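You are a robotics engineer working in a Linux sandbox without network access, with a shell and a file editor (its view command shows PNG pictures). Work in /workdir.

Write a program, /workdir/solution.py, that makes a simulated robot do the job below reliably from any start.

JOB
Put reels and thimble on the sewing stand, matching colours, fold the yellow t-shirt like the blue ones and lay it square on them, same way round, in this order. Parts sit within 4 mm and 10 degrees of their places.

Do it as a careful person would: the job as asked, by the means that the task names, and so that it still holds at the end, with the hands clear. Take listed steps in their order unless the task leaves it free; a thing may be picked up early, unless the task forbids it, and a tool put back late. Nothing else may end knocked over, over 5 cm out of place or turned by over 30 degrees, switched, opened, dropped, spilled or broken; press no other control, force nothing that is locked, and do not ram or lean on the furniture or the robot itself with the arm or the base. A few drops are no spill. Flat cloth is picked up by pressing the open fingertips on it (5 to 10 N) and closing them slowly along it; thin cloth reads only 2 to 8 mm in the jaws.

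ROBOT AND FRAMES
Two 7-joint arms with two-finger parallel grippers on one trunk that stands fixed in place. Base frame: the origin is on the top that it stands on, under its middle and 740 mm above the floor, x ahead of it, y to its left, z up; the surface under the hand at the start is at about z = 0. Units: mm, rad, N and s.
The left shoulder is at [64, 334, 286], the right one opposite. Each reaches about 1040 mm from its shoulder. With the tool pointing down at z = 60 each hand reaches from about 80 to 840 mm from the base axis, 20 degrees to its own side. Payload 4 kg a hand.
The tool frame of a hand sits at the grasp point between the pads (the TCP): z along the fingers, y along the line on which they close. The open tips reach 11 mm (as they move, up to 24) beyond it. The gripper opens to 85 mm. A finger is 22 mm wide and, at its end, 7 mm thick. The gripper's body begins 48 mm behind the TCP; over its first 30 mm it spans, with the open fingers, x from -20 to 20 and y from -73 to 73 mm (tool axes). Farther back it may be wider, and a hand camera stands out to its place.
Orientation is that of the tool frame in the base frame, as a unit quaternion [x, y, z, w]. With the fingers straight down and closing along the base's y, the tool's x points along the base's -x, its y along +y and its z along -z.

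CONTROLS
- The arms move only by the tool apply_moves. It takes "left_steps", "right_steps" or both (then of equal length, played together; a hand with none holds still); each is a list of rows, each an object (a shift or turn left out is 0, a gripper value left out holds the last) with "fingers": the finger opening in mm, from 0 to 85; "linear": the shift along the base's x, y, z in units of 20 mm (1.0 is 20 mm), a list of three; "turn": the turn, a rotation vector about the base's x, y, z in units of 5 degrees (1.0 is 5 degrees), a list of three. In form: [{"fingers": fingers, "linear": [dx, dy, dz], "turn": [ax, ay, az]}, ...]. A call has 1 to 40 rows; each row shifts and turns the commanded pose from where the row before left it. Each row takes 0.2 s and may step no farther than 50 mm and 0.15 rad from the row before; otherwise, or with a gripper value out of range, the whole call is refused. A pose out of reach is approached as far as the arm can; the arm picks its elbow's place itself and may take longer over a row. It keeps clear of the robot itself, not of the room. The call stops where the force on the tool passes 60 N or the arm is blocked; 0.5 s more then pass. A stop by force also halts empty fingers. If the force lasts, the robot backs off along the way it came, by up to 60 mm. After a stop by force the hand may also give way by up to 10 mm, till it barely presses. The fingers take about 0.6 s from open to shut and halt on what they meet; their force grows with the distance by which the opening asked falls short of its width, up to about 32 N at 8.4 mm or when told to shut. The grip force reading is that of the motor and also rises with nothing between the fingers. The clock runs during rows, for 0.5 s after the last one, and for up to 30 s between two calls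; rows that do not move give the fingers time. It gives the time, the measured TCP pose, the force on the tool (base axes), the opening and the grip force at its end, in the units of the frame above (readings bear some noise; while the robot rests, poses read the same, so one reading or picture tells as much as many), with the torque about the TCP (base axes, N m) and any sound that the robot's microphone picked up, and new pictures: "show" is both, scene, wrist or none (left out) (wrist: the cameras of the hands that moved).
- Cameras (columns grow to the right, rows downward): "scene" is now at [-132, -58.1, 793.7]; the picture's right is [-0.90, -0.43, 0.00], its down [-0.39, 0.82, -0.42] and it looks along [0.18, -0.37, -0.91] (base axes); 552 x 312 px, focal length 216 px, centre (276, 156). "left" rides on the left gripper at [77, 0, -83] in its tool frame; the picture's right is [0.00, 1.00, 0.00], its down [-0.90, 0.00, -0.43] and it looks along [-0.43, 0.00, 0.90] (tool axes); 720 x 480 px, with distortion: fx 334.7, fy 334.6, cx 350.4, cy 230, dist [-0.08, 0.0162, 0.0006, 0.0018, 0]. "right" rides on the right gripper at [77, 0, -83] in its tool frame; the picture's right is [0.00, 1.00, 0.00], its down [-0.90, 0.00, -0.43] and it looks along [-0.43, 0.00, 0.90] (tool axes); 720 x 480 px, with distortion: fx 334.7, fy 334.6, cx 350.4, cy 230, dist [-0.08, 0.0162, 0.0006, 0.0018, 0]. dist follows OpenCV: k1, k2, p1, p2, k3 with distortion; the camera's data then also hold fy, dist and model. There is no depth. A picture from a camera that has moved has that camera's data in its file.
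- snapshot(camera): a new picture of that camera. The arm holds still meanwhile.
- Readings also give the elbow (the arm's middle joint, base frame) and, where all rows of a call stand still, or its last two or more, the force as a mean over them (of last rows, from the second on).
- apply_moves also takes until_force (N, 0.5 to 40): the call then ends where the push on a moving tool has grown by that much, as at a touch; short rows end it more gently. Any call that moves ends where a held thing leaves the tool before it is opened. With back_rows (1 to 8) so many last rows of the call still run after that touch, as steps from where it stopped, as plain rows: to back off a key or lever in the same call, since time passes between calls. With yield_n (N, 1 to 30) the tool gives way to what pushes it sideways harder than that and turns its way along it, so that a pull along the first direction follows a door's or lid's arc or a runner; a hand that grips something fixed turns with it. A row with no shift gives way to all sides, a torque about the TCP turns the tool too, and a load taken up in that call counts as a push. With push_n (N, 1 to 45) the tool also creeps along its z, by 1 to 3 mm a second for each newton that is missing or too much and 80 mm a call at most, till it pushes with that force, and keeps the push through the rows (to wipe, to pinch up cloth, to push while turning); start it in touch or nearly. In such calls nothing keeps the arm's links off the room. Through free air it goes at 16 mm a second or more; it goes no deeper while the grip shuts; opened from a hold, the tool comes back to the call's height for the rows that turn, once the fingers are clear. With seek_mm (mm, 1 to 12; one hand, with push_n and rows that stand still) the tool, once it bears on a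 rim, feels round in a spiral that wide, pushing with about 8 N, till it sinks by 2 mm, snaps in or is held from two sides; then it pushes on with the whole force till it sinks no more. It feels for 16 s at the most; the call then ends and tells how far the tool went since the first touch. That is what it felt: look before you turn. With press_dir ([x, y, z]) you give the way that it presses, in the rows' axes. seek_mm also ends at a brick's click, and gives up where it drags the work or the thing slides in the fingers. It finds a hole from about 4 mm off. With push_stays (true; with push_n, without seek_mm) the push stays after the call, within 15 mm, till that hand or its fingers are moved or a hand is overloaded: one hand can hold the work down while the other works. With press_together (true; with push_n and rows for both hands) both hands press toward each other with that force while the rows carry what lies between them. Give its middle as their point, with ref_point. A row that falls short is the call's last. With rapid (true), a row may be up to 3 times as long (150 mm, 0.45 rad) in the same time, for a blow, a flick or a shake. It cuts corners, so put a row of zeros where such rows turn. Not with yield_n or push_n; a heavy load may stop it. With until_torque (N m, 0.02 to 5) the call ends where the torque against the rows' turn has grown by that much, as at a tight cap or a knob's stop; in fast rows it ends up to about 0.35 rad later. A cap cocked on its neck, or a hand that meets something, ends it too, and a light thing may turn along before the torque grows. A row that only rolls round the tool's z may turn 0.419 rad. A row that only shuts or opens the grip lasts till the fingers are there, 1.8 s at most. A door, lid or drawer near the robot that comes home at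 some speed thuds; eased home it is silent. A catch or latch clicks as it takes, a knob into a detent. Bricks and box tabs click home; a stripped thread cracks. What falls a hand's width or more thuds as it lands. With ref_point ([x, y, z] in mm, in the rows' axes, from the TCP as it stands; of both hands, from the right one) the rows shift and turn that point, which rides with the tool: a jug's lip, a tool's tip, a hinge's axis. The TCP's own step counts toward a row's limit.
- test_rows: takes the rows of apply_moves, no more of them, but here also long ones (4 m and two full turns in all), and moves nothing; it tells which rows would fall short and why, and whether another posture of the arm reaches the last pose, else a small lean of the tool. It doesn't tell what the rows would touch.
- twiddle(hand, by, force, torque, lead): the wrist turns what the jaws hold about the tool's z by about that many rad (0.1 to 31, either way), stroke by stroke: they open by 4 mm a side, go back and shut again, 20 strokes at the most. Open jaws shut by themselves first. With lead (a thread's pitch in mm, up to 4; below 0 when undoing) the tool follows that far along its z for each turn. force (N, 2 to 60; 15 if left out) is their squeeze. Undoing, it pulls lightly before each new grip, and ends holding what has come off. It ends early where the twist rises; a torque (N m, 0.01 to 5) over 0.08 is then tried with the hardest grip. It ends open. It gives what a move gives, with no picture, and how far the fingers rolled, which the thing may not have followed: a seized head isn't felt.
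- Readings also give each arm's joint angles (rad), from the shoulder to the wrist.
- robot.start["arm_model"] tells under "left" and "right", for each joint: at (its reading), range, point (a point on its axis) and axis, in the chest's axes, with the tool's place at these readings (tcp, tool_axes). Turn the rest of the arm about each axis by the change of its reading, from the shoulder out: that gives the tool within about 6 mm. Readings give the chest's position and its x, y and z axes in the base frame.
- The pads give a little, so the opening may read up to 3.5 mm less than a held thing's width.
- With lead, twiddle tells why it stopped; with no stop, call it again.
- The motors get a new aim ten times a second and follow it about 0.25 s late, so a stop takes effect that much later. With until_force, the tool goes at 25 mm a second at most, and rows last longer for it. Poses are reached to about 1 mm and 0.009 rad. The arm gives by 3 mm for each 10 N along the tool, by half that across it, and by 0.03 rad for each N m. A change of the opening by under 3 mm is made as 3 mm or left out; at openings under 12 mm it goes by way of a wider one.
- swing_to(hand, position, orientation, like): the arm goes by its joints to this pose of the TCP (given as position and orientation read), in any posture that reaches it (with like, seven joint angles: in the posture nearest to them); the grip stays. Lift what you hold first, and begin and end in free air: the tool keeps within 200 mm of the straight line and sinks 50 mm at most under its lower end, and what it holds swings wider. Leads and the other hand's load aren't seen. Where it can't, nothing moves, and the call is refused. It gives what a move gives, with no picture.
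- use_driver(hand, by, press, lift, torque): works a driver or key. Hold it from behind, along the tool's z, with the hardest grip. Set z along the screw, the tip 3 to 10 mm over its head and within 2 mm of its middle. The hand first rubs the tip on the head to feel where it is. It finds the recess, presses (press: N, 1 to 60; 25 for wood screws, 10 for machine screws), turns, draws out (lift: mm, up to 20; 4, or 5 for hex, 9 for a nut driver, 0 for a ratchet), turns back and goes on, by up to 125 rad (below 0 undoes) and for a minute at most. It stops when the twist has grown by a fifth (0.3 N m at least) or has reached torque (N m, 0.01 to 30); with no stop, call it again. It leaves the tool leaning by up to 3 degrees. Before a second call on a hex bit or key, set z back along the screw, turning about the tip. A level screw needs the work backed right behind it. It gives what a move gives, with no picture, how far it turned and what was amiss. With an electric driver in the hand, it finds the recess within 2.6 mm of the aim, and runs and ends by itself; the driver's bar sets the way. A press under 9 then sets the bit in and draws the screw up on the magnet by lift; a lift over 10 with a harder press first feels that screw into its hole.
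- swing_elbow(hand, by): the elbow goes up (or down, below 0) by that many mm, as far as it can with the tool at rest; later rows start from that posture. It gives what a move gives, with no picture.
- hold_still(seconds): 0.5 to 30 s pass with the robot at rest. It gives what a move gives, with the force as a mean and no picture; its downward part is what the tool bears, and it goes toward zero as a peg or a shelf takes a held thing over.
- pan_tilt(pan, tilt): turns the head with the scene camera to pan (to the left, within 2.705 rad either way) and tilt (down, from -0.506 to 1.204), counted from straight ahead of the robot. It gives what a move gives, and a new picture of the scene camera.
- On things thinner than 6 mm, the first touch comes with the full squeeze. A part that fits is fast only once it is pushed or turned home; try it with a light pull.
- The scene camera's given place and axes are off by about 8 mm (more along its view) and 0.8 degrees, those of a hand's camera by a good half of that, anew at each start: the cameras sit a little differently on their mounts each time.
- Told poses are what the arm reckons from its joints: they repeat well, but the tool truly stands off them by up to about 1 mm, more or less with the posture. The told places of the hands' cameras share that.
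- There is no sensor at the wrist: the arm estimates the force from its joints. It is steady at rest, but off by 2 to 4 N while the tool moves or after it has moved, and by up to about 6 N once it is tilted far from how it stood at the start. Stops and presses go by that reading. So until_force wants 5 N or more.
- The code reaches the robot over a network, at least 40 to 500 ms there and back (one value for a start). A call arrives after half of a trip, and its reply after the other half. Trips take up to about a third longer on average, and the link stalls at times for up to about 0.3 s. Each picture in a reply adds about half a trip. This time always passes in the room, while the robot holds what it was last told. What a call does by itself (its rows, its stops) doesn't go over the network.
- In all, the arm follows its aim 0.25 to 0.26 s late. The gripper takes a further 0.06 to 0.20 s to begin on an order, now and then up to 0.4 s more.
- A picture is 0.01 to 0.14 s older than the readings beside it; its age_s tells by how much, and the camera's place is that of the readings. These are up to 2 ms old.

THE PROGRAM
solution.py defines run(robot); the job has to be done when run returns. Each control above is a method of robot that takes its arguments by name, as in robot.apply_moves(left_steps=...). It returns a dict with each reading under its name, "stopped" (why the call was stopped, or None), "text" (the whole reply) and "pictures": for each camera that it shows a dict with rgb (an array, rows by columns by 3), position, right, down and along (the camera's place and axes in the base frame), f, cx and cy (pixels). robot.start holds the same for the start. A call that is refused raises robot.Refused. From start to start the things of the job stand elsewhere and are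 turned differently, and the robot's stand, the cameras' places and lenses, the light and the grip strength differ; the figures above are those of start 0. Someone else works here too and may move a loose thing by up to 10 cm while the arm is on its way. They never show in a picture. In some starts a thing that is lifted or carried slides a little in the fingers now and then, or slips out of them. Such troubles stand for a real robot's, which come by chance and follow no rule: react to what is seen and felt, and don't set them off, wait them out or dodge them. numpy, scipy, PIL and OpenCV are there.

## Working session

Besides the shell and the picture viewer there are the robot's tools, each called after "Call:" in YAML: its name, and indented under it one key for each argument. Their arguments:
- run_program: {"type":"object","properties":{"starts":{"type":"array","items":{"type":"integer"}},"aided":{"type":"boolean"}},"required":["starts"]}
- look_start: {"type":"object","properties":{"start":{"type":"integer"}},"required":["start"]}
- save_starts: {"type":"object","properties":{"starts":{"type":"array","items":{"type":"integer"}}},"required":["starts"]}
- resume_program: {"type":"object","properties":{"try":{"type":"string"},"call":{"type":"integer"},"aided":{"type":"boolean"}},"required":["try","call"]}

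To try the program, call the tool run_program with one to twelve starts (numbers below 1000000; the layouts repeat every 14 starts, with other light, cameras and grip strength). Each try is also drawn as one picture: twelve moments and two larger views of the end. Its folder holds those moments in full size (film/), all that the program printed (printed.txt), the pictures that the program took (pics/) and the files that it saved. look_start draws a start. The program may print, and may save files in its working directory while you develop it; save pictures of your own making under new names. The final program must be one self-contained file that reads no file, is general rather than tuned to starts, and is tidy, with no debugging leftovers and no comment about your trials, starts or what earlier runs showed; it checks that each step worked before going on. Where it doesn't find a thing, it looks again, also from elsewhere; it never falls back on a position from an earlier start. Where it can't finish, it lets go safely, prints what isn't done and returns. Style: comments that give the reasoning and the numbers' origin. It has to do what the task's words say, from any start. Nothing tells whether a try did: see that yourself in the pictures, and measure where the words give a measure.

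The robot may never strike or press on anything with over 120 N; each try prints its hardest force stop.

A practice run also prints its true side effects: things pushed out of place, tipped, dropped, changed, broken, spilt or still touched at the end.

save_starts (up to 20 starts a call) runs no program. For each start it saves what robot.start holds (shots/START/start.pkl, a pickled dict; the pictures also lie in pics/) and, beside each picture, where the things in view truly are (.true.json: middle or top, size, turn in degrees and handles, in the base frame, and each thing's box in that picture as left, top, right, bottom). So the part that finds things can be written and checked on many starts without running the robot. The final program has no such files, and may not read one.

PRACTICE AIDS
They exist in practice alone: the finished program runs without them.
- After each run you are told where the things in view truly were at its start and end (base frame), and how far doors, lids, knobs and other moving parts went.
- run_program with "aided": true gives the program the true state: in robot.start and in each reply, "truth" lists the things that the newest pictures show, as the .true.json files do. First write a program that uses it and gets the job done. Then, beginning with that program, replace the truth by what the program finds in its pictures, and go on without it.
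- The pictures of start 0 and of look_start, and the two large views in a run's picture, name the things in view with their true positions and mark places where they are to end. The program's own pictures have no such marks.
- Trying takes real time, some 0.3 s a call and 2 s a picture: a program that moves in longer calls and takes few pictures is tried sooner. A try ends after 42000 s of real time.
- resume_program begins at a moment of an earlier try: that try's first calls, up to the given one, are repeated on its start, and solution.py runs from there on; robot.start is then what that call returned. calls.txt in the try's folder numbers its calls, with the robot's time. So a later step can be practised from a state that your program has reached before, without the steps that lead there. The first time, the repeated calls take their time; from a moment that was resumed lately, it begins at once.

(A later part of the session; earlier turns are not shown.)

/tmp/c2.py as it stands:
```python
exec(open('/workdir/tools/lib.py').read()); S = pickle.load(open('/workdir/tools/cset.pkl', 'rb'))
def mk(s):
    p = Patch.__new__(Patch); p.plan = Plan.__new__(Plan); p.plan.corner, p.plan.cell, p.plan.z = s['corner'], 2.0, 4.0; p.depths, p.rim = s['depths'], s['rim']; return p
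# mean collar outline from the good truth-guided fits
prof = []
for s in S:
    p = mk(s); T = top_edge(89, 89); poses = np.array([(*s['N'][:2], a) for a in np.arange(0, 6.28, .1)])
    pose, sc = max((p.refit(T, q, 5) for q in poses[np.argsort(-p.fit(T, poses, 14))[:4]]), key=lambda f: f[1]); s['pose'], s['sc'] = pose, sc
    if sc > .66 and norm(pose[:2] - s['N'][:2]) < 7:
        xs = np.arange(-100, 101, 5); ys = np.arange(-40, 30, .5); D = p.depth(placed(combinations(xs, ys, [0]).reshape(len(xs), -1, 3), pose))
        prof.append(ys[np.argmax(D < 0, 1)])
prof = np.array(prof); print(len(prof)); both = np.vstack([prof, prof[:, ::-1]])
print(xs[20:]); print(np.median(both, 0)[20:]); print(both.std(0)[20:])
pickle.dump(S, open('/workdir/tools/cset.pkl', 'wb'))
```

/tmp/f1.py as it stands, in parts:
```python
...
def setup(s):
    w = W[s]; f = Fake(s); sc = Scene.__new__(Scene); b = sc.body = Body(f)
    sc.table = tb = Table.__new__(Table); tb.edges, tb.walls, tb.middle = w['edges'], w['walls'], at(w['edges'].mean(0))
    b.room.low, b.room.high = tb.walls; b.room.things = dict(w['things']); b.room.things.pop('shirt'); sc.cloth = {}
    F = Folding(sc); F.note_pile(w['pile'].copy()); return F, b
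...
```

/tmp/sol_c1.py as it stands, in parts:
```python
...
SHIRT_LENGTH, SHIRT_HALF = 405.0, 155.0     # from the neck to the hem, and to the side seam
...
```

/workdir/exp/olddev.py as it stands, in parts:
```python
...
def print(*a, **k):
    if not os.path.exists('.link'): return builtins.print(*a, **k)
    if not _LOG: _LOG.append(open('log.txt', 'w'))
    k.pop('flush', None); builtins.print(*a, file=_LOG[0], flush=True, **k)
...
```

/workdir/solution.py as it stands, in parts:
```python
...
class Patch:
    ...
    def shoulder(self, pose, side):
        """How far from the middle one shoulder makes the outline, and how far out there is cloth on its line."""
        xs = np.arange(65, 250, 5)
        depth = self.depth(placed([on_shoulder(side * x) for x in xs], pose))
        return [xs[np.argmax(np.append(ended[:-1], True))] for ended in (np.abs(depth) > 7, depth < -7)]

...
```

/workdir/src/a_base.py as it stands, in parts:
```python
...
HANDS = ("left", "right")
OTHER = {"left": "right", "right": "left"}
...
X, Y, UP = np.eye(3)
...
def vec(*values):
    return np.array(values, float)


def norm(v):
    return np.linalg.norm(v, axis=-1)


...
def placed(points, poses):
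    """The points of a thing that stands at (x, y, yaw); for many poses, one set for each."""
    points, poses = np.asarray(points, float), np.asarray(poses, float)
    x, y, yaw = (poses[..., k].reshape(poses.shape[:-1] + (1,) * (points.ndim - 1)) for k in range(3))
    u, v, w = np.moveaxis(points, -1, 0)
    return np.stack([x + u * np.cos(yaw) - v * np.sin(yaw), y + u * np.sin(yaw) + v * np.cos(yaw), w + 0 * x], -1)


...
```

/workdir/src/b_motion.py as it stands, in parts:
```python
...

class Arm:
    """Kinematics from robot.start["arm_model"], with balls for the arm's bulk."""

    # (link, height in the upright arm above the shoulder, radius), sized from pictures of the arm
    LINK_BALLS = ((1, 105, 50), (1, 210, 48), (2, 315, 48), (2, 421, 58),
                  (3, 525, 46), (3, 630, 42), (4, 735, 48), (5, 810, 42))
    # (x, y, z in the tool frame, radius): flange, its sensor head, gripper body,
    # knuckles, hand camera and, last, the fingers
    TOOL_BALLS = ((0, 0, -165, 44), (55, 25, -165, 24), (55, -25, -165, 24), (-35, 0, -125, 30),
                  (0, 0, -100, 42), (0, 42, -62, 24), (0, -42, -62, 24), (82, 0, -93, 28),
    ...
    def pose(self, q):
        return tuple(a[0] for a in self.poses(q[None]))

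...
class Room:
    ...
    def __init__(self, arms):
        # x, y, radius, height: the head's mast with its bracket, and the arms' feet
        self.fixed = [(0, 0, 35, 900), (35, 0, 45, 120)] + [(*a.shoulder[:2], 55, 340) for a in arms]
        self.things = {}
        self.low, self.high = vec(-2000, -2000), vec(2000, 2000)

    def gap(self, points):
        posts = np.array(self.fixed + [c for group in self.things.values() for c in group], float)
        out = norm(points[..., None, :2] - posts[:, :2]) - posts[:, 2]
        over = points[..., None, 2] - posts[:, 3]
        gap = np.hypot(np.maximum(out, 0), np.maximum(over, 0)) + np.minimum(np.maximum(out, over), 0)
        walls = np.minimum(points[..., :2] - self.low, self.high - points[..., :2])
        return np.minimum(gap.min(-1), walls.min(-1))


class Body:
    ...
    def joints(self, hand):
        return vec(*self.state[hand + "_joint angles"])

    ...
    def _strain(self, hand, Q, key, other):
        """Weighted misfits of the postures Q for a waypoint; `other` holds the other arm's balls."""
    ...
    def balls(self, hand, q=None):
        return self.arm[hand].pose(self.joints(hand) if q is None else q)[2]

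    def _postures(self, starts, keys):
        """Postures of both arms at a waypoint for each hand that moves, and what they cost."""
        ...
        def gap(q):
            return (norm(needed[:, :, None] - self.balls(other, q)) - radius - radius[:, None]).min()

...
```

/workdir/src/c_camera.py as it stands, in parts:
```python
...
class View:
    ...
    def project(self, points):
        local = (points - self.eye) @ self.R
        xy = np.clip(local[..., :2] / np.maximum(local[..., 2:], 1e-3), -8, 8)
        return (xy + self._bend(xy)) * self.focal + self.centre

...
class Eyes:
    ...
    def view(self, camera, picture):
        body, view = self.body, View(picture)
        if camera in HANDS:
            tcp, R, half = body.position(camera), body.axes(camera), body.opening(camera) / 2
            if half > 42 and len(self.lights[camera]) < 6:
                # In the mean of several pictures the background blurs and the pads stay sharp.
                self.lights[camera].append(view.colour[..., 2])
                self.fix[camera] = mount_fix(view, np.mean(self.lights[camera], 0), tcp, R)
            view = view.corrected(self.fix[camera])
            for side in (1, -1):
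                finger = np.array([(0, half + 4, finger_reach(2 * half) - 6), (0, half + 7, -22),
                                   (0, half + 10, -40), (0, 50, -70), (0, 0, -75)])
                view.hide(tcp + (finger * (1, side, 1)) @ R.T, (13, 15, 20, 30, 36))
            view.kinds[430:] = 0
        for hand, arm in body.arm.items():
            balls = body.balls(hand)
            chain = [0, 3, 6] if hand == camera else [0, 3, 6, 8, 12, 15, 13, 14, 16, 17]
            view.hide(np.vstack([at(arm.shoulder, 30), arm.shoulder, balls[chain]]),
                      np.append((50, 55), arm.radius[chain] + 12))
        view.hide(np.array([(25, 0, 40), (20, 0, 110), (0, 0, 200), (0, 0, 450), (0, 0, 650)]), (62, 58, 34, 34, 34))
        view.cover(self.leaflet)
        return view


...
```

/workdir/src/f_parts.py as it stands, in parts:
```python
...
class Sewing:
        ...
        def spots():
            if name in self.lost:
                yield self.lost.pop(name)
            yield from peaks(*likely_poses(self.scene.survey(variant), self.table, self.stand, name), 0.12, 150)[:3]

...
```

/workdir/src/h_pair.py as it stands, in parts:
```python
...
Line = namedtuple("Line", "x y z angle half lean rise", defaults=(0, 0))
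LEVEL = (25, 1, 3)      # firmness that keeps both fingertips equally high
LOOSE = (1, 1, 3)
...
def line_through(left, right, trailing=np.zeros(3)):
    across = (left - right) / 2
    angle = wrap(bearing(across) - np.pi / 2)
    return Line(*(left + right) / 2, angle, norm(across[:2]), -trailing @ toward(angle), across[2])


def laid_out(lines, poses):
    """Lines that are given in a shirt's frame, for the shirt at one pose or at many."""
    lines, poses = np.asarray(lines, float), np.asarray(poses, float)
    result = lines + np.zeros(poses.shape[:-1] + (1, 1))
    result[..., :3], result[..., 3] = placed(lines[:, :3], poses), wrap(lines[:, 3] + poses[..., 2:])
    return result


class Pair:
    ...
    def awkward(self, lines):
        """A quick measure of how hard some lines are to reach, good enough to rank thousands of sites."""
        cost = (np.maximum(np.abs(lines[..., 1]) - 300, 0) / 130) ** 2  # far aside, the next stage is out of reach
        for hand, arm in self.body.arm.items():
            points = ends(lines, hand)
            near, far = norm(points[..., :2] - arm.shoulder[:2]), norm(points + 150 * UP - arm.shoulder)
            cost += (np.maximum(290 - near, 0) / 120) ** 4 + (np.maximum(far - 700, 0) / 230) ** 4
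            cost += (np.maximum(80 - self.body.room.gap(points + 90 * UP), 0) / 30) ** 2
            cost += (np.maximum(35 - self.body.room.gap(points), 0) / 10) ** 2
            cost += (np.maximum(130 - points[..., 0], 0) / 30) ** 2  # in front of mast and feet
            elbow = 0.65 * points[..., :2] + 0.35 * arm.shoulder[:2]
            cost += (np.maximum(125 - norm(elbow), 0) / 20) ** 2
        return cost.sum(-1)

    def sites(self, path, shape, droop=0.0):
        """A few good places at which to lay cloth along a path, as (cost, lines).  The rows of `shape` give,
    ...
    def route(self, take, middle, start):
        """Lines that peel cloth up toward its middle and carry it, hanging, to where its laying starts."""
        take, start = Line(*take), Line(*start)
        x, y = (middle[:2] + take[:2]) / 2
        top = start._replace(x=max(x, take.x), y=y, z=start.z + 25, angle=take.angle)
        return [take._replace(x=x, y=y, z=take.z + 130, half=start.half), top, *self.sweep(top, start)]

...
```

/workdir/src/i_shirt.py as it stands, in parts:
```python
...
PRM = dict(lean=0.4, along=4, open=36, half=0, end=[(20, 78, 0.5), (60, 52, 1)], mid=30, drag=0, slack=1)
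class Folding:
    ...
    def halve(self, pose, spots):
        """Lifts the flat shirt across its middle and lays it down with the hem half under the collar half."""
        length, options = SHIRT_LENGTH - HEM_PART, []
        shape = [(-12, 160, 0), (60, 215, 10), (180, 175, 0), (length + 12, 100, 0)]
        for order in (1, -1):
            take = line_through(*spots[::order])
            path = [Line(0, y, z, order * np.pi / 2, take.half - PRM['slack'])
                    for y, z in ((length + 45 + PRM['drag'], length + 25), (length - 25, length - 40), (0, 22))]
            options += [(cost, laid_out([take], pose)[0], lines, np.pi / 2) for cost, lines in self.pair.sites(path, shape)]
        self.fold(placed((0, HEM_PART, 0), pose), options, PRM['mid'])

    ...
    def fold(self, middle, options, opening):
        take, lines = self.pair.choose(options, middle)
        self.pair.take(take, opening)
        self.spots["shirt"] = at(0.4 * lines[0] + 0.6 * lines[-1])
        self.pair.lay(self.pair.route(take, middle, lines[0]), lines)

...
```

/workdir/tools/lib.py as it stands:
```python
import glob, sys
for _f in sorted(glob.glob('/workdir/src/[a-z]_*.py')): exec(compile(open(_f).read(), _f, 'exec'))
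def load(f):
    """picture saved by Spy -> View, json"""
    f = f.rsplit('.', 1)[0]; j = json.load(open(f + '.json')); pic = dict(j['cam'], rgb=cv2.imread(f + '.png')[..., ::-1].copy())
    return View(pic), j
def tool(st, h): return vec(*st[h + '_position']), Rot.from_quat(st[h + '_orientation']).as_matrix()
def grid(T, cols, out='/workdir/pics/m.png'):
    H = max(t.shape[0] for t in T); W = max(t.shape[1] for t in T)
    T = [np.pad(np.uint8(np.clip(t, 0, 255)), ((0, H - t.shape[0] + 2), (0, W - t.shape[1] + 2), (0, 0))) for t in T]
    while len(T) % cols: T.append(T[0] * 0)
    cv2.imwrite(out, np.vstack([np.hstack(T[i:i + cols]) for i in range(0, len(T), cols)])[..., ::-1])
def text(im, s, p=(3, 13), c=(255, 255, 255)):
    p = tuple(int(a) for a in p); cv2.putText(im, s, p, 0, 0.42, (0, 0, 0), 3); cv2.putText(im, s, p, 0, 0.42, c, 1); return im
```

```bash
cd /workdir; cat > /tmp/g2.py <<'EOF'
exec(open('/workdir/tools/lib.py').read()); C = []
for f in glob.glob('/workdir/runs/01[3458]_*/v*_[lr]*.json'):
    c = json.load(open(f))['cam']; e = vec(*c['position']); R = np.array([c[k] for k in ('right', 'down', 'along')]).T
    P = np.array([(-0.2 * z, 0, z) for z in (0, 100, 200, 300, 400)]); L = (P - e) @ R; ok = (L[:, 2] > 30) & (np.abs(L[:, 0] / L[:, 2]) < 1) & (np.abs(L[:, 1] / L[:, 2]) < .62)
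    C.append((ok.sum() + abs(e[1]) / norm(e[:2]), f, e))
C.sort(key=lambda c: -c[0]); T = []; seen = []
for sc, f, e in C:
    if any(norm(e - s) < 60 for s in seen): continue
    seen.append(e); v, j = load(f); im = np.uint8(np.clip(v.rgb * 1.3, 0, 255)).copy()
    for z in range(0, 600, 50):
        for x, c in ((0, (255, 0, 0)), (-0.2 * z, (0, 255, 0))):
            u = v.project(vec(x, 0, z)); cv2.circle(im, (int(u[0]), int(u[1])), 3, c, -1)
    T.append(text(im, f.split('/')[-2] + str(np.int_(e))))
    if len(T) == 4: break
grid(T, 2)
EOF
python3 /tmp/g2.py
```

```text
(no output)
```

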